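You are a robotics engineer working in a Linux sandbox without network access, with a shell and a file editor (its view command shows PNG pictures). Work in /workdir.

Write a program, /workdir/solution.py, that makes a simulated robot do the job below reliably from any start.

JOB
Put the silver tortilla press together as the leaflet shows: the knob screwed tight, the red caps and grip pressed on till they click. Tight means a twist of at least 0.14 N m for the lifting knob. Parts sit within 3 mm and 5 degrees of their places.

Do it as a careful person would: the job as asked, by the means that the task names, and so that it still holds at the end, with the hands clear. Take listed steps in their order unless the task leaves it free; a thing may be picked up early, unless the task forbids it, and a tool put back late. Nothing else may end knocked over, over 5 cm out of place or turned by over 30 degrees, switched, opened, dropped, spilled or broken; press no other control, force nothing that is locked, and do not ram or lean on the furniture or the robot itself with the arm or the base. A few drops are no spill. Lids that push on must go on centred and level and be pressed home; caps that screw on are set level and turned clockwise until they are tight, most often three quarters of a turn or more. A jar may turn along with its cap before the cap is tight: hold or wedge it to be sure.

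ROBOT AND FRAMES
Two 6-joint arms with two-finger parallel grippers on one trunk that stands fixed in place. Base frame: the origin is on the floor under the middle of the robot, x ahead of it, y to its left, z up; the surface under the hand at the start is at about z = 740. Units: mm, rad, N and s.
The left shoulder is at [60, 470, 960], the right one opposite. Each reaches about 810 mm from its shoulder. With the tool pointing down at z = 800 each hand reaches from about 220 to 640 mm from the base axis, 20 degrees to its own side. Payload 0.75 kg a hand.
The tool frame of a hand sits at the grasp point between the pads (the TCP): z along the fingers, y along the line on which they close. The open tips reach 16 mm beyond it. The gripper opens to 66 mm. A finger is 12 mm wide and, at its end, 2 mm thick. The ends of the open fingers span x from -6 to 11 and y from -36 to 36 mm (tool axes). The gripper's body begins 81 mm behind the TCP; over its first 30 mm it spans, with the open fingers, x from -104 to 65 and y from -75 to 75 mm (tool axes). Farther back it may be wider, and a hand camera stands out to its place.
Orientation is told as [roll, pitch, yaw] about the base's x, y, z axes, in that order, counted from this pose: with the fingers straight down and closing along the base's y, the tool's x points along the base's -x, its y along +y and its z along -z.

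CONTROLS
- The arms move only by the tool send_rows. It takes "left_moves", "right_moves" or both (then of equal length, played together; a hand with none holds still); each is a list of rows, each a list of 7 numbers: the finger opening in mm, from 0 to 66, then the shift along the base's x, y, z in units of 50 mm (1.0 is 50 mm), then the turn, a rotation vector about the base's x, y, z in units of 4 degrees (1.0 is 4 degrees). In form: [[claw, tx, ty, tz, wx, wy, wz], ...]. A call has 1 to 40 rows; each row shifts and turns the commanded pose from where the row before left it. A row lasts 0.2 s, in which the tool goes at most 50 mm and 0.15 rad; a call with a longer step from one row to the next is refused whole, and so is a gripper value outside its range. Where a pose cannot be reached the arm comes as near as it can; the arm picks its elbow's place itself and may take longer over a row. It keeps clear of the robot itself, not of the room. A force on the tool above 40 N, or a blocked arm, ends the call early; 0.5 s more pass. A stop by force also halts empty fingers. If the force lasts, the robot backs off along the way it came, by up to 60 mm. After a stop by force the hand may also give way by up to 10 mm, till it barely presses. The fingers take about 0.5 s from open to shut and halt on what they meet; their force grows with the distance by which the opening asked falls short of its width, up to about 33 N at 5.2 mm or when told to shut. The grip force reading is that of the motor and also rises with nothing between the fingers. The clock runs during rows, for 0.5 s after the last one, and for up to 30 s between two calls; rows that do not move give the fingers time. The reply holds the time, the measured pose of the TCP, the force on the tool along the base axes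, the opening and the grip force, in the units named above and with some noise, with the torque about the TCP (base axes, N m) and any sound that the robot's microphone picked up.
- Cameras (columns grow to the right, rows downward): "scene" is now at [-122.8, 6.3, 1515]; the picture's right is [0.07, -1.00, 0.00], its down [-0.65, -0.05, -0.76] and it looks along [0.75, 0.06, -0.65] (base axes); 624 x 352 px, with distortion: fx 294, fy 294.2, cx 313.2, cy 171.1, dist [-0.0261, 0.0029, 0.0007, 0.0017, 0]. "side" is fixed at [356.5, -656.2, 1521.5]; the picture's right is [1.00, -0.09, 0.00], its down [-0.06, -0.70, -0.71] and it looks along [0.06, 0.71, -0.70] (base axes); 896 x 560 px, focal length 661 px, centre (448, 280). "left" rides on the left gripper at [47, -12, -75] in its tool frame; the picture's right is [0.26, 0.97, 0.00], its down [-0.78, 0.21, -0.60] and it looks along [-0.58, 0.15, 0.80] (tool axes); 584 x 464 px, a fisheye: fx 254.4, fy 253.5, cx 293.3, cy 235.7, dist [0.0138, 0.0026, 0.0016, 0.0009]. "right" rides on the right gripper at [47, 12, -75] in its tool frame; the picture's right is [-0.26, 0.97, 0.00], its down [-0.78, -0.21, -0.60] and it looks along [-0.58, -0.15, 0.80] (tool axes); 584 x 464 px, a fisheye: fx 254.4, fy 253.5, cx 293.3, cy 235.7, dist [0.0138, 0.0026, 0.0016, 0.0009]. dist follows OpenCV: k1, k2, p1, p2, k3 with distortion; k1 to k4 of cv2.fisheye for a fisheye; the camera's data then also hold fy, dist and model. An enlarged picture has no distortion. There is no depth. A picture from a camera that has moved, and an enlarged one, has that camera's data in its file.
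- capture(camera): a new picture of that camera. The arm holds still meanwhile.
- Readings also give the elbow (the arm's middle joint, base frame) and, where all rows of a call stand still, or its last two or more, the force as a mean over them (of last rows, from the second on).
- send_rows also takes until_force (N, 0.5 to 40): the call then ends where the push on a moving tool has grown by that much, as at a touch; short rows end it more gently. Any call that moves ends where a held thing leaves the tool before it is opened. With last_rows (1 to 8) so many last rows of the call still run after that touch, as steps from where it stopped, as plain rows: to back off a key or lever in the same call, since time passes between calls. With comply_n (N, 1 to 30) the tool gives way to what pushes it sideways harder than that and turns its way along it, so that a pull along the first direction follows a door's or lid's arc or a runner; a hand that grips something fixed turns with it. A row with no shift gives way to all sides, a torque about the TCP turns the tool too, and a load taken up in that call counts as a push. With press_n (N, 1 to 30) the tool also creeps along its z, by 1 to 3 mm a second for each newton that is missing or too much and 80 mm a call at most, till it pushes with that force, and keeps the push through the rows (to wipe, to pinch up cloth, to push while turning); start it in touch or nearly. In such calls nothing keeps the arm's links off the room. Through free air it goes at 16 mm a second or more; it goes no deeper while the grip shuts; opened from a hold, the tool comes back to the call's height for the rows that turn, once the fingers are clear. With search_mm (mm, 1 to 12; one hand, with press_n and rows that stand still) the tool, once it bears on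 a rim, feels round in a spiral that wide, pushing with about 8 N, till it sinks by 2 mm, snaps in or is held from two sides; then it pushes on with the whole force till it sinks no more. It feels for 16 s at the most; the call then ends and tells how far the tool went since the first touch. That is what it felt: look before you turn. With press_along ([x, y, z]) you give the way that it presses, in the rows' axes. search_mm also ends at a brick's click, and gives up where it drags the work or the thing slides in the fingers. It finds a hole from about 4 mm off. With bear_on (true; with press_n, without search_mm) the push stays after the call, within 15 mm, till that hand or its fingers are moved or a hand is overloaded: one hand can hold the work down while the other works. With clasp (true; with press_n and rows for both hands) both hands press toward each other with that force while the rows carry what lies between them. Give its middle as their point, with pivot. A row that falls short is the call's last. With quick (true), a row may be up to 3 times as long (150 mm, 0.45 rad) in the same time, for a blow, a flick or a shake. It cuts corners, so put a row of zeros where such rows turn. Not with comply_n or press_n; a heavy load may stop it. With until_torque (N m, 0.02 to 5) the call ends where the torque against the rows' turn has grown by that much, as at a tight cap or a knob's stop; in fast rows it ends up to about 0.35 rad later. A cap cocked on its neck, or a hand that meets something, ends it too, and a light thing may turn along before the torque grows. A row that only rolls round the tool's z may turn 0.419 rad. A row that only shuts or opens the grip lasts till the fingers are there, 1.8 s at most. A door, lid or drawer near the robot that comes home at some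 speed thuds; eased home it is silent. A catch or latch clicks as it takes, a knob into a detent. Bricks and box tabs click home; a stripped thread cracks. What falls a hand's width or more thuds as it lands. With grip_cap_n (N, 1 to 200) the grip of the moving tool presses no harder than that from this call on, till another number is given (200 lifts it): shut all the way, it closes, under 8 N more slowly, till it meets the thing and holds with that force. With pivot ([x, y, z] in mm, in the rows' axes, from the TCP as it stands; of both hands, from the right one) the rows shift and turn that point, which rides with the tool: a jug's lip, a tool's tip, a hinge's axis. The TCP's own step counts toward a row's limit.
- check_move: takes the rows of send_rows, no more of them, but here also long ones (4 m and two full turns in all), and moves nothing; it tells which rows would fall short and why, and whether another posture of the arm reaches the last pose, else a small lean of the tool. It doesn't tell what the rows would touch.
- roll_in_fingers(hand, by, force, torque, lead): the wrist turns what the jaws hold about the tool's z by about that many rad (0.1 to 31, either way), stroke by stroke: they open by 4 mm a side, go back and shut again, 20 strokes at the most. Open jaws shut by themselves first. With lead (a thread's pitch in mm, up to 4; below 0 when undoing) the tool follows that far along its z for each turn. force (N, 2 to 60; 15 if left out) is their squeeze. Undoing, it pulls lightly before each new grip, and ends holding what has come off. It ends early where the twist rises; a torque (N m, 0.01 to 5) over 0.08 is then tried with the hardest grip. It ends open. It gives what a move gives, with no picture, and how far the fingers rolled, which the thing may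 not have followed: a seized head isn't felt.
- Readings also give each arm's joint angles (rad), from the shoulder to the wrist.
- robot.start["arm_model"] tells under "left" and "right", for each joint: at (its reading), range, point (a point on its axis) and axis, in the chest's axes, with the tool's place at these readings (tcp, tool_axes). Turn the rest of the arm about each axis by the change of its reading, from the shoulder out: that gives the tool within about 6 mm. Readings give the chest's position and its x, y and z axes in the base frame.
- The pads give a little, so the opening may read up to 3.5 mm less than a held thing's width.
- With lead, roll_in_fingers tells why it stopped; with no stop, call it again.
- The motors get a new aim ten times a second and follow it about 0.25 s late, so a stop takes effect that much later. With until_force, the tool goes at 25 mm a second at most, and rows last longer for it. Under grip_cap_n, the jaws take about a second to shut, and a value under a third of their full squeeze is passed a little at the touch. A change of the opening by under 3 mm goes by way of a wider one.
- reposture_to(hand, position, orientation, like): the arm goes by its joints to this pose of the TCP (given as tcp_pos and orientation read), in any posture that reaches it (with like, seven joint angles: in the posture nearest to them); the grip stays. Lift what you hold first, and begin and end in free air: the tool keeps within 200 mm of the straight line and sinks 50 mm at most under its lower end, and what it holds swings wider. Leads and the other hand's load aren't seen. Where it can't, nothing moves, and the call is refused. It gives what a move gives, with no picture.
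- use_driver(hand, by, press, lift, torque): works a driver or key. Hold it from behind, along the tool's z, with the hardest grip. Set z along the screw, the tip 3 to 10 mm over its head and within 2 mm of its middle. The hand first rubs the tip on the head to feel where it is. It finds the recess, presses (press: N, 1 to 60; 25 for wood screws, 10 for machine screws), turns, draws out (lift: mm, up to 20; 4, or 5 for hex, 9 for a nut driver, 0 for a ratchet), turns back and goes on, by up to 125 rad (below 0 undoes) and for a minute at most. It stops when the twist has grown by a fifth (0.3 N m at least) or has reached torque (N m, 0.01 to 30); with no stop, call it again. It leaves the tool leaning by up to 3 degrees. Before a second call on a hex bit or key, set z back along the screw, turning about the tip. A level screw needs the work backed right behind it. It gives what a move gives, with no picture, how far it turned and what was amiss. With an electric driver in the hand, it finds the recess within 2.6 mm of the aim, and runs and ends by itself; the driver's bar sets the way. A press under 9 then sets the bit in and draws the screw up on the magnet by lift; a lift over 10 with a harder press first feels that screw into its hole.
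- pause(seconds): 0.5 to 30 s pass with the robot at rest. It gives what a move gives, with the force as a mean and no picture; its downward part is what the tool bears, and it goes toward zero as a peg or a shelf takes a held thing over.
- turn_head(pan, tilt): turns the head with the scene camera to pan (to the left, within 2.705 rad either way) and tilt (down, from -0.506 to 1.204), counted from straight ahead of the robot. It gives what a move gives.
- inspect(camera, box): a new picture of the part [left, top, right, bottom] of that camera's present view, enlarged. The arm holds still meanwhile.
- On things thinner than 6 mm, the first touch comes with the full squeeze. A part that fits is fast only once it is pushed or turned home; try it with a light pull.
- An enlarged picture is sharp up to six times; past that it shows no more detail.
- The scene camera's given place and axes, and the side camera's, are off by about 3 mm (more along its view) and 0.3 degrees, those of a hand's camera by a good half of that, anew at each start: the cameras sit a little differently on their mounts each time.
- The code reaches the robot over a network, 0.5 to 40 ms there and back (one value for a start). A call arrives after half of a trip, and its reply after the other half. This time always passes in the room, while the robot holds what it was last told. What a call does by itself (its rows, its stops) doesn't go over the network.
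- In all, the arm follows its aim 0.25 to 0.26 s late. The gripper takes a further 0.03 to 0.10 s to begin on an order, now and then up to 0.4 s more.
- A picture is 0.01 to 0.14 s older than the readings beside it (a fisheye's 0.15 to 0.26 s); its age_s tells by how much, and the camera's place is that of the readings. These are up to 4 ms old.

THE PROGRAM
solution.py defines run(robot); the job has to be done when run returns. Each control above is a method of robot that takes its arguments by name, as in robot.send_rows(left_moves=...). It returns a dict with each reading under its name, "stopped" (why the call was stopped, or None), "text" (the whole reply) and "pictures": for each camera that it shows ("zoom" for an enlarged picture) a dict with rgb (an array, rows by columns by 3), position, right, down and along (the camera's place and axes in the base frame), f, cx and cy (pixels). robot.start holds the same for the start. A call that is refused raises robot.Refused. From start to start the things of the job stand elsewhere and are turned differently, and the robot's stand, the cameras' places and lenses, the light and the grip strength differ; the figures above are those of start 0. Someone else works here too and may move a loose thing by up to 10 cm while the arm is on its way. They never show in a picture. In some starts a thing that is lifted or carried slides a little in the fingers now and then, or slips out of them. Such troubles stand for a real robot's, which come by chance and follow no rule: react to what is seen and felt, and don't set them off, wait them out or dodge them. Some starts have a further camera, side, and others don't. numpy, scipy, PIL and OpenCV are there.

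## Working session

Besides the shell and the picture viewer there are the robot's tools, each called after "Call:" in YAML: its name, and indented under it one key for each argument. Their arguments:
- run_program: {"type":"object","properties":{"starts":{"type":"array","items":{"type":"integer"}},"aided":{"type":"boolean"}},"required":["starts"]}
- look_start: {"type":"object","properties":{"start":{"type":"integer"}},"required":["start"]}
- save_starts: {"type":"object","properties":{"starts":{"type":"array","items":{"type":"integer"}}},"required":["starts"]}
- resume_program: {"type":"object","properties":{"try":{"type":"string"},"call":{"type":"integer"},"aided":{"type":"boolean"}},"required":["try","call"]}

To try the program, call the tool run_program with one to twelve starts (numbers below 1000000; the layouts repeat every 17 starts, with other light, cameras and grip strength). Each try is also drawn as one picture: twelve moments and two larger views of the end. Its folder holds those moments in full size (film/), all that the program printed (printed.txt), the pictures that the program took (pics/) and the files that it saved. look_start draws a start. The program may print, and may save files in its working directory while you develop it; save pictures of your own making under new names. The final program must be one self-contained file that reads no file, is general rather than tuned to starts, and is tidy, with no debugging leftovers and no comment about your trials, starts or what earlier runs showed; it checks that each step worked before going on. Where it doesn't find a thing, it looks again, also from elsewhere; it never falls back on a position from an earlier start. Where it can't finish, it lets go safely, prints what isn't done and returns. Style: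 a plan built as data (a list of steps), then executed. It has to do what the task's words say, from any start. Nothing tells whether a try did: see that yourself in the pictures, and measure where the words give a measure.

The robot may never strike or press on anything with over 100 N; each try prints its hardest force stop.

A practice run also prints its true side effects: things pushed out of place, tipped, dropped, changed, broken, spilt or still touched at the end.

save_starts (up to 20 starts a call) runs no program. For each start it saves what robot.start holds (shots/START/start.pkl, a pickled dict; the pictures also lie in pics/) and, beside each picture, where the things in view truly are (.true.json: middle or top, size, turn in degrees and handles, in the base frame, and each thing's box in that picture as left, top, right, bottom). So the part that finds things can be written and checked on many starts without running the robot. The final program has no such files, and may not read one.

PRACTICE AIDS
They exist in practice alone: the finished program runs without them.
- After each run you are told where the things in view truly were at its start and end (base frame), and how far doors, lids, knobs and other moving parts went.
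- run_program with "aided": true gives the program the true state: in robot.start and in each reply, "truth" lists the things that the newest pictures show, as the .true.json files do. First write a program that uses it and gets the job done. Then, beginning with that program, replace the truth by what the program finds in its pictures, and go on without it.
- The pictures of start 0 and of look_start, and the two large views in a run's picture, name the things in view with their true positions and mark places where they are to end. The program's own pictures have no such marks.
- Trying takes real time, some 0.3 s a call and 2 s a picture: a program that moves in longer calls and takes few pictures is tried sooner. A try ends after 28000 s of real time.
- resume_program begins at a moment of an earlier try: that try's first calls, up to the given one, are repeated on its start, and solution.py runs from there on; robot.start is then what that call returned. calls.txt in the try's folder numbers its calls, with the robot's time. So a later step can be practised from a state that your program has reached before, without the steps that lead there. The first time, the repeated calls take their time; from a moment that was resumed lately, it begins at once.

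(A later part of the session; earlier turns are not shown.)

```bash
cd /workdir; cat src/k_job.py src/k_look.py
```

```text
def take(hand, part, hold):
    """Goes to a part, looking twice on the way, and pinches it."""
    hand.claw, before = hold.opening, back(part.world @ hold.T, 50)
    higher = shifted(before, 40 * Z * (1.2 + before[2, 2]))
    hand.go(higher if part.parent is None and hand.posture(higher, 0.5) is not None else before)
    look([hand], [part], LOST)
    hand.way_out = -45 * hand.now[:3, 2]
    hand.slide(back(part.world @ hold.T, 22), within=1.5)
    look([hand], [part])
    hand.slide(part.world @ hold.T, step=10.0, within=1.0)
    hand.pinch(hold.grasp)


def own(hand, part, hold):
    """From now on the pinched part goes with the hand."""
    part.attach(hand.tool, inv(hold.grasp.T))
    hand.held, part.seat = part, None


def draw(hand, poses, force):
    """Slides the held part through poses of its own, leading with the force that this takes."""
    tools = [T @ inv(hand.held.T) for T in poses]
    hand.exert = hand.exert * Z + force * unit((tools[-1] - hand.now)[:3, 3] * (1, 1, 0))
    hand.slide(*tools, step=12.0, touching=True)


def release(hand, T):
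    """Leaves the held part loose, where it rests at about T."""
    part = hand.held
    part.attach(None, T)
    hand.let_go()
    look([hand], [part], LOST)


def pick(hand, part, hold):
    lift = lift_of(part)
    hand.other.go_home()
    take(hand, part, hold)
    own(hand, part, hold)
    if hold.drag is not None:
        draw(hand, [hold.drag @ hold.turn], 0.4 * part.kind.weight)
    hand.exert, hand.way_out = part.kind.weight * Z, None
    hand.slide(shifted(hand.now, lift), step=10.0, within=4.0)
    look([hand], [part])


def put(hand, T):
    """Sets the held part down at T."""
    def tool(height):
        return shifted(T, height * Z) @ inv(hand.held.T)

    hand.go(tool(45))
    look([hand], [hand.held])
    hand.slide(tool(10), step=12.0, within=2.0)
    hand.slide(tool(-8), step=4.0, touching=True)
    release(hand, T)


class Job:
    """The hands, the parts, and the moving of parts about the bench."""

    def __init__(self, robot):
        self.robot, self.room = robot, Room()
        self.hands = [Hand(robot, side, robot.start, self.room) for side in ('left', 'right')]
        self.hands[0].other, self.hands[1].other = self.hands[::-1]
        self.head = Head(robot, self.room)
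        self.room.parts = [Part(kind) for kind in (BASE, UPPER, LOWER, LEVER, PIN, PIN, GRIP, KNOB, CAP, CAP)]
        self.base, self.upper = self.room.parts[:2]
        self.base.seat, self.station = BASE_SEAT, None

    def seated(self, seat):
        return next((part for part in self.room.parts if part.seat is seat), None)

    def loose(self):
        return [part for part in self.room.parts if part.seat is None and part.parent is None]

    def obstacles(self, *without):
        return self.room.obstacles(*without, *(hand.tool for hand in self.hands))

    def fixtures(self):
        """The obstacles that cannot be moved aside."""
        return self.obstacles(self.base, *(p for p in self.loose() if not self.room.in_holder(p.kind, p.T)))

    def zone(self):
        """The patch of the bench that is kept free for building."""
        return [shadow(apply(self.base.T if self.station is None else self.station, WORKSPACE))]

    def go_home(self):
        for hand in sorted(self.hands, key=lambda h: -h.now[2, 3]):
            hand.go_home()

    def survey(self):
        """Finds the base and all loose parts; what the head misses from three bearings, the hands look for."""
        self.go_home()
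        missing, seen = [self.base] + self.loose(), False
        for pan in (0.15, -0.2, 0.5):
            if missing and self.head.overlook(pan):
                seen = True
                for part in missing:
                    self.head.locate(part)
                missing = [part for part in missing if not part.found]
        if not seen:
            raise Trouble('the parts board is not in sight')
        for hand, x, y in [(h, x, -h.chain.sign * y) for h in self.hands for y in (80, 330) for x in (330, 520)]:
            if missing:
                missing = self.search(hand, vec(x, y, TABLE), missing)
        self.go_home()
        if missing:
            raise Trouble(f'the {missing[0].name} is nowhere to be seen')

    def search(self, hand, spot, parts):
        """Looks for parts with a hand's camera from high above a spot; gives those that it does not see."""
        T = lookout(hand, spot, Z, hand.other.spheres(hand.other.home), 200)
        if T is None:
            return parts
        hand.other.go_home()
        hand.go(T, 20.0)
        hand.read(self.robot.pause(seconds=0.5))
        view = true_view(hand.shot())
        for part in parts:
            for T in candidates([view], self.room, part)[:4]:
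                best = examine(view, self.room, part, T, hand.shapes())
                if best.score > 0.8 * part.kind.score and not part.found:
                    part.T, part.found = best.T, True
        return [part for part in parts if not part.found]

    def glance(self, part):
        """Has the nearer hand look at a part from above; tells whether it could."""
        hand = min(self.hands, key=lambda h: norm(h.chain.shoulder - part.middle))
        hand.other.go_home()
        T = lookout(hand, part.middle, Z, hand.other.body(), 50 + 0.7 * part.solid.radius)
        if T is not None:
            hand.go(T, 10.0)
            look([hand], [part], LOST)
        return T is not None

    def goals(self, seat):
        """The holds that can put a part into its seat."""
        base = self.base.T if self.station is None else self.station
        for spare in (1.0, 0.4):
            found = seat_holds(self.hands, seat, base, self.fixtures(), spare)
            if found:
                break
        return found

    def small(self, but):
        return [p for p in self.loose() if p.kind.round and p not in but and not self.room.in_holder(p.kind, p.T)]

    def picks(self, part, zone, busy=()):
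        """The holds that lift a part, once the small parts in its way are moved aside and it is slid within reach."""
        for attempt in range(5):
            found = picks_of(self.hands, part, self.obstacles())
            if found:
                return found
            small = self.small([part, *busy])
            bare = self.obstacles(*small)
            hold = cheapest((picks_of(self.hands, part, bare) or slides_of(self.hands, part, self.obstacles())
                             or slides_of(self.hands, part, bare)).values())
            if hold is None:
                if attempt > 1 or not self.glance(part):
                    break
                continue
            low = hold.spheres[hold.spheres[:, 2] - hold.spheres[:, 3] < 780, :3]
            lane = [shadow(low, part.points(), part.points(hold.drag))]
            blockers = [p for p in small if apart(lane, p.points()) < 12]
            if blockers:
                self.park(blockers[0], zone + lane, [part, *busy])
            elif hold.grasp in part.kind.hauls:
                hold.hand.other.go_home()
                take(hold.hand, part, hold)
                own(hold.hand, part, hold)
                draw(hold.hand, [hold.drag], 0.4 * part.kind.weight)
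                release(hold.hand, pose(part.world[:3, :3], (*part.world[:2, 3], hold.drag[2, 3])))
        raise Trouble(f'no hand can pick up the {part.name}')

    def hop(self, part, picks, goals, zone):
        plan = next_hop(self.room, part, picks, goals, zone)
        if plan is None:
            return False
        hold, T, there = plan
        pick(hold.hand, part, hold)
        put(hold.hand, T @ there.turn)
        return True

    def next_seat(self, kind):
        return next(seat for seat in SEATS if seat.kind is kind and self.seated(seat) is None)

    def park(self, part, zone, busy=(), ready=False):
        """Moves a part out of a zone, if possible to where it can be picked up for its seat without more ado.

        ready: it has to lie so, even if it is out of the zone already."""
        goals = None
        for _ in range(5):
            clear = self.room.in_holder(part.kind, part.T) or outside(zone, part.kind, part.T)
            if clear and not ready:
                return
            goals = goals or self.goals(self.next_seat(part.kind))
            picks = self.picks(part, zone, busy)
            if clear and (not goals or any(key in goals and picks[key].drag is None for key in picks)):
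                return
            if not self.hop(part, picks, goals, zone):
                if clear:
                    return
                if not self.hop(part, picks, {}, zone):
                    break
        raise Trouble(f'there is no place to set the {part.name} aside')

    def clear(self, zone, but=None):
        """Moves all parts out of a zone, but for those that stand in their holders."""
        for part in sorted(self.loose(), key=lambda p: (p.kind.weight, p.middle[0])):
            if part is not but:
                self.park(part, zone)

    def fetch(self, seat):
        """Picks up a part for a seat, by way of other hands and grasps if need be; gives the hold for the seat."""
        self.clear(self.zone())
        goals = self.goals(seat)
        if not goals:
            raise Trouble(f'no hand can put the {seat.kind.name} in its place')
        shoulder = cheapest(goals.values()).hand.chain.shoulder
        part = min((p for p in self.loose() if p.kind is seat.kind),
                   key=lambda p: norm(p.middle - shoulder) + 300 * (p.kind is CAP) * (1 - p.T[2, 2]))
        for _ in range(5):
            picks = self.picks(part, self.zone())
            key = min((k for k in picks if k in goals), key=lambda k: picks[k].cost + goals[k].cost, default=None)
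            if key is not None:
                pick(key[0], part, picks[key])
                return goals[key]
            if not self.hop(part, picks, goals, []):
                break
        raise Trouble(f'the {part.name} cannot be grasped the way that its place needs')

    def put_away(self, hand):
        """Sets a held part down on a free spot, or else where it is."""
        part, key = hand.held, (hand, hand.grasp)
        obstacles = self.obstacles()
        for zone in (self.zone(), []):
            for T in rests(self.room, part, [hand], zone, 6):
                hold = best_hold(*key, part.kind, T, 45 * Z, obstacles, reach=LAY_REACH)
                if hold is not None:
                    return put(hand, T @ hold.turn)
        raise Trouble(f'there is no place to put the {part.name} down')

    def free_hand(self, hand):
        """Gets a hand out of whatever it was doing."""
        part = hand.held
        if part is not None and (part is self.base or not hand.feels() or part.seat is not None):
            part.attach(None if part.seat in (None, BASE_SEAT) else self.seated(part.seat.on))
            part.seen_close, hand.held = False, None
        if hand.held is None and hand.grasp is not None:
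            hand.let_go()
        elif hand.way_out is not None:
            way_out, hand.way_out = hand.way_out, None
            hand.slide(shifted(hand.now, way_out), step=6.0, touching=True)

    def recover(self):
        """After trouble, leaves the hands empty and clear."""
        for hand in sorted(self.hands, key=lambda h: h.held is not None):
            hand.exert, hand.wring = hand.exert * Z, 0.0
            with suppress(Trouble):
                self.free_hand(hand)
        for hand in sorted(self.hands, key=lambda h: h.held is not None):
            for _ in range(3):
                with suppress(Trouble):
                    if hand.held is not None:
                        self.free_hand(hand)
                    if hand.held is not None:
                        self.put_away(hand)
                    hand.go_home()
NEAR, FAR, LOST = 3.0, 15.0, 32.0
IN_FINGERS = (2.5, 1.5, 2.5, 0.04, 0.12, 0.04)


def slack(part, room, shift, span):
    """A frame at the point about which the part would turn, as loose as its pose is in doubt."""
    if isinstance(part.parent, Part):
        tip = pose(None, part.seat.tip)
        frame = Frame(part.T @ tip, part.seat.play, part.parent)
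        frame.start = part.seat.T @ tip
        return frame
    if part.parent is not None:
        return Frame(pose(None, PINCH), IN_FINGERS, part.parent)
    spread = (3, 3, 1, 0.012, 0.012, 0.04) if span == NEAR else (4, 4, 1.5, 0.03, 0.03, 7 / part.solid.radius)
    frame = Frame(pose(None, part.middle), spread, shift)
    if part.kind is BASE:
        frame.start = room.standing(part.T) @ inv(part.T) @ frame.T
    return frame


def align(shots, hands, parts, span):
    """Fits the hands, the parts and all that is joined to them to the pictures; undoes it unless the parts show well."""
    room, both = hands[0].room, (hands[0], hands[0].other)
    bodies = [p for p in room.parts if any(p.root is q.root for q in parts)]
    before = [(f, f.parent, f.T) for f in bodies + [h.tool for h in hands]]
    shift = Frame(np.eye(4), (room.doubt, room.doubt, 0, 0, 0, 0) if span == LOST else None)
    frames = [slack(p, room, shift, span) for p in bodies]
    for part, frame in zip(bodies, frames):
        part.attach(frame)
    for hand in both:
        hand.tool.start, hand.tool.spread = hand.tool.T, np.repeat(hand.doubt, 3) if hand in hands else None
    blockers = [p for p in room.parts if p.found and p not in bodies] + both[0].shapes() + both[1].shapes() + [room.sockets]
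    if span == NEAR:
        fit(shots, bodies, blockers, NEAR + 1)
    else:
        track(shots, bodies, blockers, [p for p in bodies if p in parts or p.solid.radius > 60], span)
    drift, shift.T = shift.T[:3, 3] * (1, 1, 0), np.eye(4)
    for part, (_, parent, _) in zip(bodies, before):
        part.attach(parent)
    if any(p.score < 0.6 * p.kind.score for p in parts):
        for frame, _, T in before:
            frame.T = T
        return False
    if span == LOST:
        room.shift(drift)
    return True


def true_view(shot):
    view, camera = shot
    view.T = camera.world
    return view


def check_stance(hand, part, shot):
    """From close by, makes sure that a red or dark part lies the way round that the head saw."""
    best = examine(true_view(shot), hand.room, part, part.T, hand.shapes())
    part.seen_close = max(best.score, part.score) > 0.75 * part.kind.score
    if part.seen_close and best.score > part.score - 0.03 and best.T[:3, 2] @ part.T[:3, 2] < 0.85:
        part.T = best.T
        raise Trouble(f'the {part.name} lies another way round')


def look(hands, parts, span=NEAR):
    """Takes pictures with the hands' cameras and learns from them where the fingers and the parts truly are."""
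    reply = hands[0].robot.pause(seconds=0.5)
    for hand in hands:
        hand.read(reply)
        if hand.held is not None and not hand.feels():
            raise Trouble(f'the {hand.held.name} is no longer in the fingers')
    shots = [hand.shot() for hand in hands]
    seen = any(align(shots, hands, parts, s) for s in (NEAR, FAR, LOST) if s >= span)
    if parts[0].parent is None and parts[0].solid.tone != 'any' and not parts[0].seen_close:
        check_stance(hands[0], parts[0], shots[0])
    if not seen:
        raise Trouble(f'the {min(parts, key=lambda p: p.score / p.kind.score).name} is not where it should be')
    for hand in hands:
        hand.doubt = vec(2.0, 0.015)
        if hand.held is not None:
            slip = hand.held.T @ hand.grasp.T
            if norm(apply(slip, PINCH) - PINCH) > 7 or norm(rotvec(slip[:3, :3])) > 0.35:
                raise Trouble(f'the {hand.held.name} has slid too far in the fingers')
```

```bash
cd /workdir; cat src/k_plan.py src/k_kinds.py
```

```text
HEAVY, LIFT_REACH, LAY_REACH = 3.0, 508.0, 545.0


class Hold:
    """A hand's grasp of a part at some pose: the part's turn under it, its cost and the room that the arm takes up."""

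    def __init__(self, hand, grasp, turn, opening, cost, spheres):
        self.hand, self.grasp, self.turn, self.opening = hand, grasp, turn, opening
        self.T, self.cost, self.spheres = turn @ grasp.T, cost, spheres
        self.drag = self.helper = None


def cheapest(options):
    return min(options, key=lambda option: option.cost, default=None)


def strain(hand, poses, postures):
    """How awkward the poses are for the arm and for its camera."""
    q, stretch = np.array(postures), max(hand.chain.stretch(T) for T in poses)
    return ((max(0, stretch - 555) / 30) ** 2 + 6 * max(0, 0.55 - q[:, 4].min()) + 3 * max(0, np.abs(q[:, [3, 5]]).max() - 2.5)
            + 0.1 * abs(q[0, 3]) + 0.03 * abs(q[0, 5]) + 2 * max(0, poses[0][2, :3] @ hand.mount[:3, 2] + 0.35))


def best_hold(hand, grasp, kind, T, way, obstacles, play=22.0, roll=0.15, reach=LIFT_REACH, spare=1.0):
    """The best turn of a grasp on a part at T, for the hand to come in and to move on by the way; or None."""
    options, best, opening = [], None, min(66.0, grasp.width + play)
    tools = T @ kind.turns @ grasp.T
    for i in np.flatnonzero((tools[:, 2, 2] < -0.2) & (np.abs(tools[:, 2, 1]) < roll)):
        poses = [tools[i], back(tools[i], 50), shifted(tools[i], way)]
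        burden = hand.chain.leverage(tools[i]) * (kind.weight > HEAVY)
        if burden < reach and hand.chain.stretch(tools[i]) < 615:
            postures = [hand.posture(A, spare) for A in poses]
            if all(q is not None for q in postures) and np.ptp(postures, axis=0).max() < 1.2:
                options.append((strain(hand, poses, postures) + grasp.cost + max(0, burden - 490) / 8, i, postures))
    for cost, i, postures in sorted(options, key=lambda option: option[0]):
        if best is not None and cost + 0.35 > best.cost:
            break
        spheres = [hand.spheres(postures[0], opening)]
        gap = gap_to(spheres[0], obstacles, 6.0)
        if gap > 0.5:
            spheres += [hand.spheres(q, opening) for q in postures[1:]]
            gap = gap_to(np.vstack(spheres[1:]), obstacles, gap)
        if gap > 0.5:
            spheres = np.vstack(spheres)
            cost += 2 / (gap + 1) + (14 - gap_to(spheres[spheres[:, 3] > 14], obstacles, 14.0)) / 7
            if best is None or cost < best.cost:
                best = Hold(hand, grasp, kind.turns[i], opening, cost, spheres)
    return best


def all_holds(hands, grasps, kind, T, way, obstacles, **options):
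    """The possible holds by their (hand, grasp)."""
    found = {(hand, grasp): best_hold(hand, grasp, kind, T, way, obstacles, **options) for hand in hands for grasp in grasps}
    return {key: hold for key, hold in found.items() if hold is not None}


def unrolled(kind, T):
    """The same pose of a lying round part, rolled about its axis so that its y axis is level."""
    if not kind.round or abs(T[2, 2]) > 0.9:
        return T
    return pose(tool_frame(T[:3, 2], np.cross(Z, T[:3, 2])), T[:3, 3])


def lift_of(part):
    """How far a part is raised when it is picked up: a standing pin has to clear its socket."""
    return Z * (70 if part.kind is PIN and part.world[2, 2] > 0.9 else 45)


def drags(hand, part, obstacles):
    """Poses to which a part can be slid, straight and towards the hand's side, shortest first; each with its test."""
    T, beside = part.world, [o for o in obstacles if o[1] is not part.solid]
    toward = unit((hand.chain.shoulder - T[:3, 3]) * (1, 1, 0))
    moves = [(far + 0.4 * abs(swerve) + abs(yaw), far, swerve, yaw) for far in range(30, 320, 20)
             for swerve in both_ways(0, 17, 35, 52, 70) for yaw in both_ways(0, 25, 50)]

    def test(end, steps):
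        return cache(lambda: all(gap_to(as_spheres(part.points(between(T, end, s)) + 9 * Z, 7 * min(1, 2 * s)), beside, 1.0) > 0
                                 for s in np.linspace(1, 0, steps, endpoint=False)))

    ends = [(cost / 150, shifted(pose(rot(Z * np.radians(yaw)) @ T[:3, :3], T[:3, 3]), far * turn(swerve)[:3, :3] @ toward), far)
            for cost, far, swerve, yaw in sorted(moves)]
    return [(cost, end, test(end, far // 20 + 2)) for cost, end, far in ends]


def picks_of(hands, part, obstacles):
    """The holds by which a part can be lifted; a heavy one that lies far out is first dragged nearer."""
    kind, T, way = part.kind, unrolled(part.kind, part.world), lift_of(part)
    part.attach(part.parent, T if part.parent is None else part.T)
    found = all_holds(hands, kind.grasps, kind, T, way, obstacles, reach=np.inf)
    if kind.weight < HEAVY:
        return found or all_holds(hands, kind.grasps, kind, T, way, obstacles, play=11.0, spare=0.4)
    beside = [o for o in obstacles if o[1] is not part.solid]
    options = {hand: drags(hand, part, obstacles) for hand in {hand for hand, _ in found}}
    for (hand, grasp), hold in list(found.items()):
        if hand.chain.leverage(T @ hold.T) > LIFT_REACH:
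            hold.cost -= (hand.chain.leverage(T @ hold.T) - 490) / 8
            for cost, end, free in options[hand]:
                if hand.chain.leverage(end @ hold.T) < LIFT_REACH - 15 and free() \
                        and all(best_hold(hand, grasp, kind, between(T, end, s), way, beside, reach=np.inf) for s in (1, 0.5)):
                    hold.cost, hold.drag = hold.cost + 1 + cost, end
                    break
            else:
                del found[hand, grasp]
    return found


def slides_of(hands, part, obstacles):
    """Holds that cannot lift a part but slide it to where it can be grasped well."""
    kind, T, room, found = part.kind, part.world, hands[0].room, {}
    beside = [o for o in obstacles if o[1] is not part.solid]
    for hand in hands:
        holds = all_holds([hand], kind.hauls, kind, T, 0 * Z, obstacles, roll=0.3, reach=np.inf, spare=0.5)
        for cost, end, free in drags(hand, part, obstacles) if holds else []:
            if room.inward(end[:3, 3]) > 30 and min(hand.chain.stretch(end @ g.T) for g in kind.grasps) < 555 and free() \
                    and all_holds([hand], kind.grasps, kind, end, lift_of(part), beside + [(inv(end), kind.solid)], reach=np.inf):
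                for key, hold in holds.items():
                    if hold.drag is None and best_hold(*key, kind, end, 0 * Z, beside, roll=0.3, reach=np.inf):
                        hold.cost, hold.drag, found[key] = hold.cost + cost, end, hold
                if found:
                    break
    return found


def outside(zone, kind, T, margin=8.0):
    """Whether a part at T leaves the zone free; hands reach over low parts, but not over a standing grip."""
    points = apply(T, kind.points)
    return apart(zone, points[::3]) > margin + 85 * (points[:, 2].max() > 810)


def rests(room, part, hands, zone, count):
    """Free resting poses for a part outside a zone, at so many places that lie well for all of the hands."""
    kind, obstacles, found, taken = part.kind, room.obstacles(part), [], []
    places = room.places(20.0)
    cost = sum((np.linalg.norm((places - h.chain.shoulder)[:, :2], axis=1) - 400) ** 2 for h in hands) \
        + 30 * np.linalg.norm(places - part.middle, axis=1)
    ring = as_spheres(np.zeros((1, 3)), 17 if kind.solid.radius > 60 else 30)
    for place in places[np.argsort(cost)]:
        if all(norm(place - other) > 55 for other in taken) and apart(zone, [place]) > 15 \
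                and gap_to(ring + (*(place + Z * (ring[0, 3] + 1)), 0), obstacles, 1.0) > 0:
            for stand in kind.stands(30, [tilt for tilt in kind.tilts if tilt < 180]):
                T = unrolled(kind, shifted(stand, place))
                points = part.points(T) * (1, 1, 0) + Z * (place[2] + ring[0, 3] + 1)
                if (place[2] == TABLE or room.inward(points).min() > 14) and outside(zone, kind, T, 24) \
                        and gap_to(as_spheres(points, ring[0, 3]), obstacles, 1.0) > 0:
                    found.append(T)
                    taken = [p for p in taken if p is not place] + [place]
            if len(taken) == count:
                break
    return found


def next_hop(room, part, picks, goals, zone):
    """The pick, the resting pose and the hold there that bring a part nearest to being picked by one of the goal holds.

    Its last rest lies outside the zone. Without goals, any rest outside the zone will do."""
    kind, obstacles = part.kind, room.obstacles(part, *(h.tool for hand, _ in picks for h in (hand, hand.other)))
    first = cheapest(picks.values()).hand
    both = (first, first.other)
    places = [T for hands in (both[:1], both[1:], both) for T in rests(room, part, hands, zone, 4 * len(hands))]
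    last = len(places)

    @cache
    def hold(i, key):
        return best_hold(*key, kind, places[i], 45 * Z, obstacles + [(inv(places[i]), kind.solid)])

    def toll(i):
        """Lying round parts may roll."""
        return 4 * (kind.round and abs(places[i][2, 2]) < 0.9) + norm(places[i][:3, 3] - part.middle) / 600

    value = {key: goal.cost for key, goal in goals.items()}
    for level in range(3):
        onward = {i: [hold(i, key).cost + value[key] for key in value if hold(i, key)] if goals else [0]
                  for i in range(len(places) if level else last)}
        onward = {i: min(costs) + toll(i) for i, costs in onward.items() if costs}
        ways = [(picks[key].cost + hold(i, key).cost + cost, i, key) for i, cost in onward.items() for key in picks if hold(i, key)]
        if ways:
            _, i, key = min(ways, key=lambda way: way[0])
            return picks[key], places[i], hold(i, key)
        for key in [(hand, grasp) for hand in both for grasp in kind.grasps if (hand, grasp) not in value]:
            costs = [hold(i, key).cost + cost + 3 for i, cost in onward.items() if hold(i, key)]
            value.update({key: min(costs)} if costs else {})
        places += rests(room, part, both, [], 5) if zone and level == 0 else []


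class Seat:
    """Where a part belongs, as a pose on the part of another seat, with z pointing the way out.

    play: how far the seated part can shift and turn about its tip. mouth: how far out it first meets the other part.
    hover: from how far out it comes in. slants: those of the grasps that can put it there. backed: the other hand
    has to hold the part that it goes on. spot and view: what the other hand's camera watches, and from where."""

    def __init__(self, kind, on, T, play, hover, mouth, slants=None, tip=(0, 0, 0), backed=False, spot=None, view=Z):
        self.kind, self.on, self.T, self.play, self.tip = kind, on, T, play, np.array(tip, float)
        self.hover, self.mouth, self.backed, self.view = hover, mouth, backed, view
        self.grasps = [g for g in kind.grasps if not g.cost and (slants is None or g.slant in slants)]
        self.on_base = T if on is None else on.on_base @ T
        self.spot = apply(self.on_base, self.tip + mouth * Z) if spot is None else np.array(spot, float)


def pin_seat(y, z):
    return Seat(PIN, BASE_SEAT, pose(rot(Y * -np.pi / 2), (35.8, y, z)), (1.5, 1.5, 3, 0.03, 0.03, 0), 80, 60, (-40, -48),
                view=vec(0.2, np.sign(y) * 0.3, 1))


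def cap_seat(pin):
    return Seat(CAP, pin, pose(rot(X * np.pi), 11.3 * Z), (0.5, 0.5, 3, 0.01, 0.01, 0), 36, 11.5, SLANTS[:7], backed=True)


BASE_SEAT = Seat(BASE, None, np.eye(4), None, 0, 0)
LOWER_SEAT = Seat(LOWER, BASE_SEAT, pose(None, DISC_Z * Z), (1.5, 1.5, 1, 0.01, 0.01, 0.05), 55, 5, spot=(0, 0, 30))
UPPER_SEAT = Seat(UPPER, BASE_SEAT, pose(None, (0, -0.4, 31.6)), (1, 2, 1, 0.01, 0.01, 0.03), 58, 24, tip=(0, 110.4, 11.7),
                  view=vec(0, 0.6, 1))
HINGE_PIN = pin_seat(FORK, HINGE_Z)
HINGE_CAP = cap_seat(HINGE_PIN)
KNOB_SEAT = Seat(KNOB, UPPER_SEAT, pose(None, STUD), (0.5, 0.5, 4, 0.01, 0.01, 0), 34, 11.9, (0,))
LEVER_SEAT = Seat(LEVER, BASE_SEAT, pose(rot(X * -0.01), (0, -FORK, PIVOT_Z)), (1, 2, 1, 0.015, 0.03, 0.03), 55, 24,
                  view=vec(0, -0.4, 1))
PIVOT_PIN = pin_seat(-FORK, PIVOT_Z)
PIVOT_CAP = cap_seat(PIVOT_PIN)
GRIP_SEAT = Seat(GRIP, LEVER_SEAT, pose(rot(X * -np.pi / 2), 164.5 * Y), (0.5, 0.5, 3, 0.01, 0.01, 0), 55, 35.5, backed=True)
SEATS = [BASE_SEAT, LOWER_SEAT, UPPER_SEAT, HINGE_PIN, HINGE_CAP, KNOB_SEAT, LEVER_SEAT, PIVOT_PIN, PIVOT_CAP, GRIP_SEAT]


def seat_holds(hands, seat, base, obstacles, spare=1.0):
    """The holds that put a part into its seat when the base stands at that pose, the press built up to there."""
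    obstacles = obstacles + [(inv(base @ s.on_base), s.kind.solid) for s in SEATS[:SEATS.index(seat) + 1]]
    T, options = base @ seat.on_base, dict(play=15.0, roll=0.9, reach=LAY_REACH + 15 * (1 - spare), spare=spare)
    found = all_holds(hands, seat.grasps, seat.kind, T, seat.hover * T[:3, 2], obstacles, **options)
    if seat.backed and found:
        kind = seat.on.kind
        helpers = all_holds({hand.other for hand, _ in found}, kind.grasps[:11], kind, base @ seat.on.on_base, 0 * Z, obstacles, **options)
        for key, hold in list(found.items()):
            hold.helper = next((h for h in sorted(helpers.values(), key=lambda h: h.cost)
                                if h.hand is not hold.hand and gap_between(h.spheres, hold.spheres) > 22), None)
            if hold.helper is None:
                del found[key]
            else:
                hold.cost += hold.helper.cost
    return found


def lookout(hand, point, toward, busy, nearest=85):
    """A free pose from which the hand's camera sees a point, from about that side and past the busy spheres; or None."""
    obstacles, options, best = hand.room.obstacles(hand.tool, hand.other.tool), [], (np.inf, None)
    for side in (rot(Z * a) @ X for a in np.arange(18) * np.pi / 9):
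        for R in (tool_frame(lean(tilt, side), np.cross(Z, side)) @ rot(Z * k * np.pi / 2) for tilt in (15, 35, 55) for k in range(4)):
            for distance in nearest + vec(0, 45, 90):
                T = pose(R, point - distance * R[:, 2])
                eye = apply(T, hand.mount[:3, 3])
                options.append((3 * (1 - unit(eye - point) @ unit(toward)) + distance / 200, T, eye))
    for cost, T, eye in sorted(options, key=lambda option: option[0]):
        q = hand.posture(T, 1.0) if cost < best[0] else None
        sight = np.c_[np.linspace(eye, point + 40 * unit(eye - point), 10), np.linspace(0, 10, 10)]
        if q is not None and gap_between(sight, busy) > 0:
            spheres, cost = hand.spheres(q, 66), cost + 0.3 * strain(hand, [T], [q])
            if cost < best[0] and gap_between(spheres, busy) > 40 and gap_to(spheres, obstacles) > 25:
                best = cost, T
    return best[1]
PINCH = vec(0.7, 0, 11)


class Grasp:
    """The tool's pose on a part, with the pads pinching it at a point where it is so wide; a shallow one has a cost."""

    def __init__(self, point, approach, closing, width, slant, cost=0):
        R = tool_frame(approach, closing)
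        self.T, self.width, self.slant, self.cost = pose(R, point - R @ PINCH), width, slant, cost


def lean(degrees, toward):
    return np.sin(np.radians(degrees)) * toward - np.cos(np.radians(degrees)) * Z


def flat_grasps(point, closing, width, slants, roll=0):
    """Pinches of two upright faces, the hand either way round."""
    R = rot(np.cross(Z, closing) * np.radians(roll))
    return [Grasp(point, R @ lean(a, np.cross(Z, closing)), k * R @ closing, width, a) for a in slants for k in (1, -1)]


def round_grasps(height, width, slants, cost=0):
    """Pinches of a round part; at slant 0 the fingers point along it, to the end that goes on first."""
    return [Grasp(height * Z, lean(a, X), Y, width, a, cost) for a in slants]


class Kind:
    """A sort of part: its shape, its weight, the score of a sure sighting, the tilts at which it rests, the turns
    that leave it the same, its grasps, and further grasps that only serve to slide it."""

    def __init__(self, name, solid, weight, score, tilts, turns, grasps, hauls=()):
        self.name, self.solid, self.weight, self.score, self.tilts = name, solid, weight, score, tilts
        self.turns, self.grasps, self.hauls = np.array(turns), grasps, hauls
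        self.points = solid.edges[::len(solid.edges) // 90 + 1, :3]
        self.round = len(turns) > 2

    def stands(self, step, tilts=None):
        """Its resting poses about the origin, a step in degrees apart."""
        found = []
        for tilt in self.tilts if tilts is None else tilts:
            for yaw in [0] if self.round and tilt % 180 == 0 else np.arange(0, 360, step):
                R = rot(Z * np.radians(yaw)) @ rot(X * np.radians(tilt))
                x, y, _ = R @ self.solid.centre
                found.append(pose(R, (-x, -y, -(self.solid.edges[:, :3] @ R[2]).min())))
        return found


def both_ways(*angles):
    return [k * a for a in angles for k in ((1, -1) if a else (1,))]


LEANS, SLANTS = both_ways(0, 15, 30, 40, 50, 58), both_ways(0, 20, 40, 48, 60, 75, 90, 115, 135, 150, 180)
SAME, ROUND = [turn(0)], [turn(a) for a in range(0, 360, 15)]
BASE = Kind('base', base_solid(), 16, 0.48, (0,), SAME, [],
            flat_grasps(vec(0, -FORK, 56), X, 48.4, LEANS) + flat_grasps(vec(0, FORK, 38), X, 48.4, LEANS))
LOWER = Kind('lower plate', lower_solid(), 1.2, 0.72, (0,), [turn(0), turn(180)], flat_grasps(vec(97, 0, 15), X, 12.1, LEANS))
UPPER = Kind('upper plate', upper_solid(), 6.4, 0.62, (0,), SAME, flat_grasps(vec(0, 12, 22), X, 11.6, LEANS),
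             [g for roll in (0, 14, -14) for point, width in ((vec(0, 12, 27), 11.6), (vec(0, -45, 27), 11.6), (vec(0, 110, 13), 32))
              for g in flat_grasps(point, X, width, LEANS[3:], roll)])
LEVER = Kind('lever', lever_solid(), 0.9, 0.7, (-1.4,), [turn(0), pose(rot(Y * np.pi))],
             flat_grasps(vec(0, 35, -1), X, 13.8, LEANS)[1::2], flat_grasps(vec(0, 135, -1), X, 13.8, LEANS))
PIN = Kind('pin', pin_solid(), 0.3, 0.62, (83.3,), ROUND, round_grasps(71, 21.8, SLANTS[:-6]))
CAP = Kind('cap', cap_solid(), 0.1, 0.66, (0, 90, 180), ROUND,
           round_grasps(11, 21.8, SLANTS[:-8]) + round_grasps(7, 21.8, SLANTS[-6:-1]) + round_grasps(17.5, 21.8, both_ways(45, 55), 6))
GRIP = Kind('grip', grip_solid(), 0.3, 0.75, (0, 90), ROUND, round_grasps(50, 24, SLANTS[:-6]))
KNOB = Kind('knob', knob_solid(), 0.2, 0.58, (0, 69.5, 90, 180), ROUND,
            round_grasps(22.5, 29.6, SLANTS[:-6]) + round_grasps(17, 29.6, SLANTS[-6:-2]))
FEET = np.array([(x, y, 0.0) for x in (-56, 56) for y in (-56, 56)])
BOARD = Solid(12.0).box((-165, 165), (-390, 390), (TABLE, BOARD_TOP), 1.0, 0.3).done()
```

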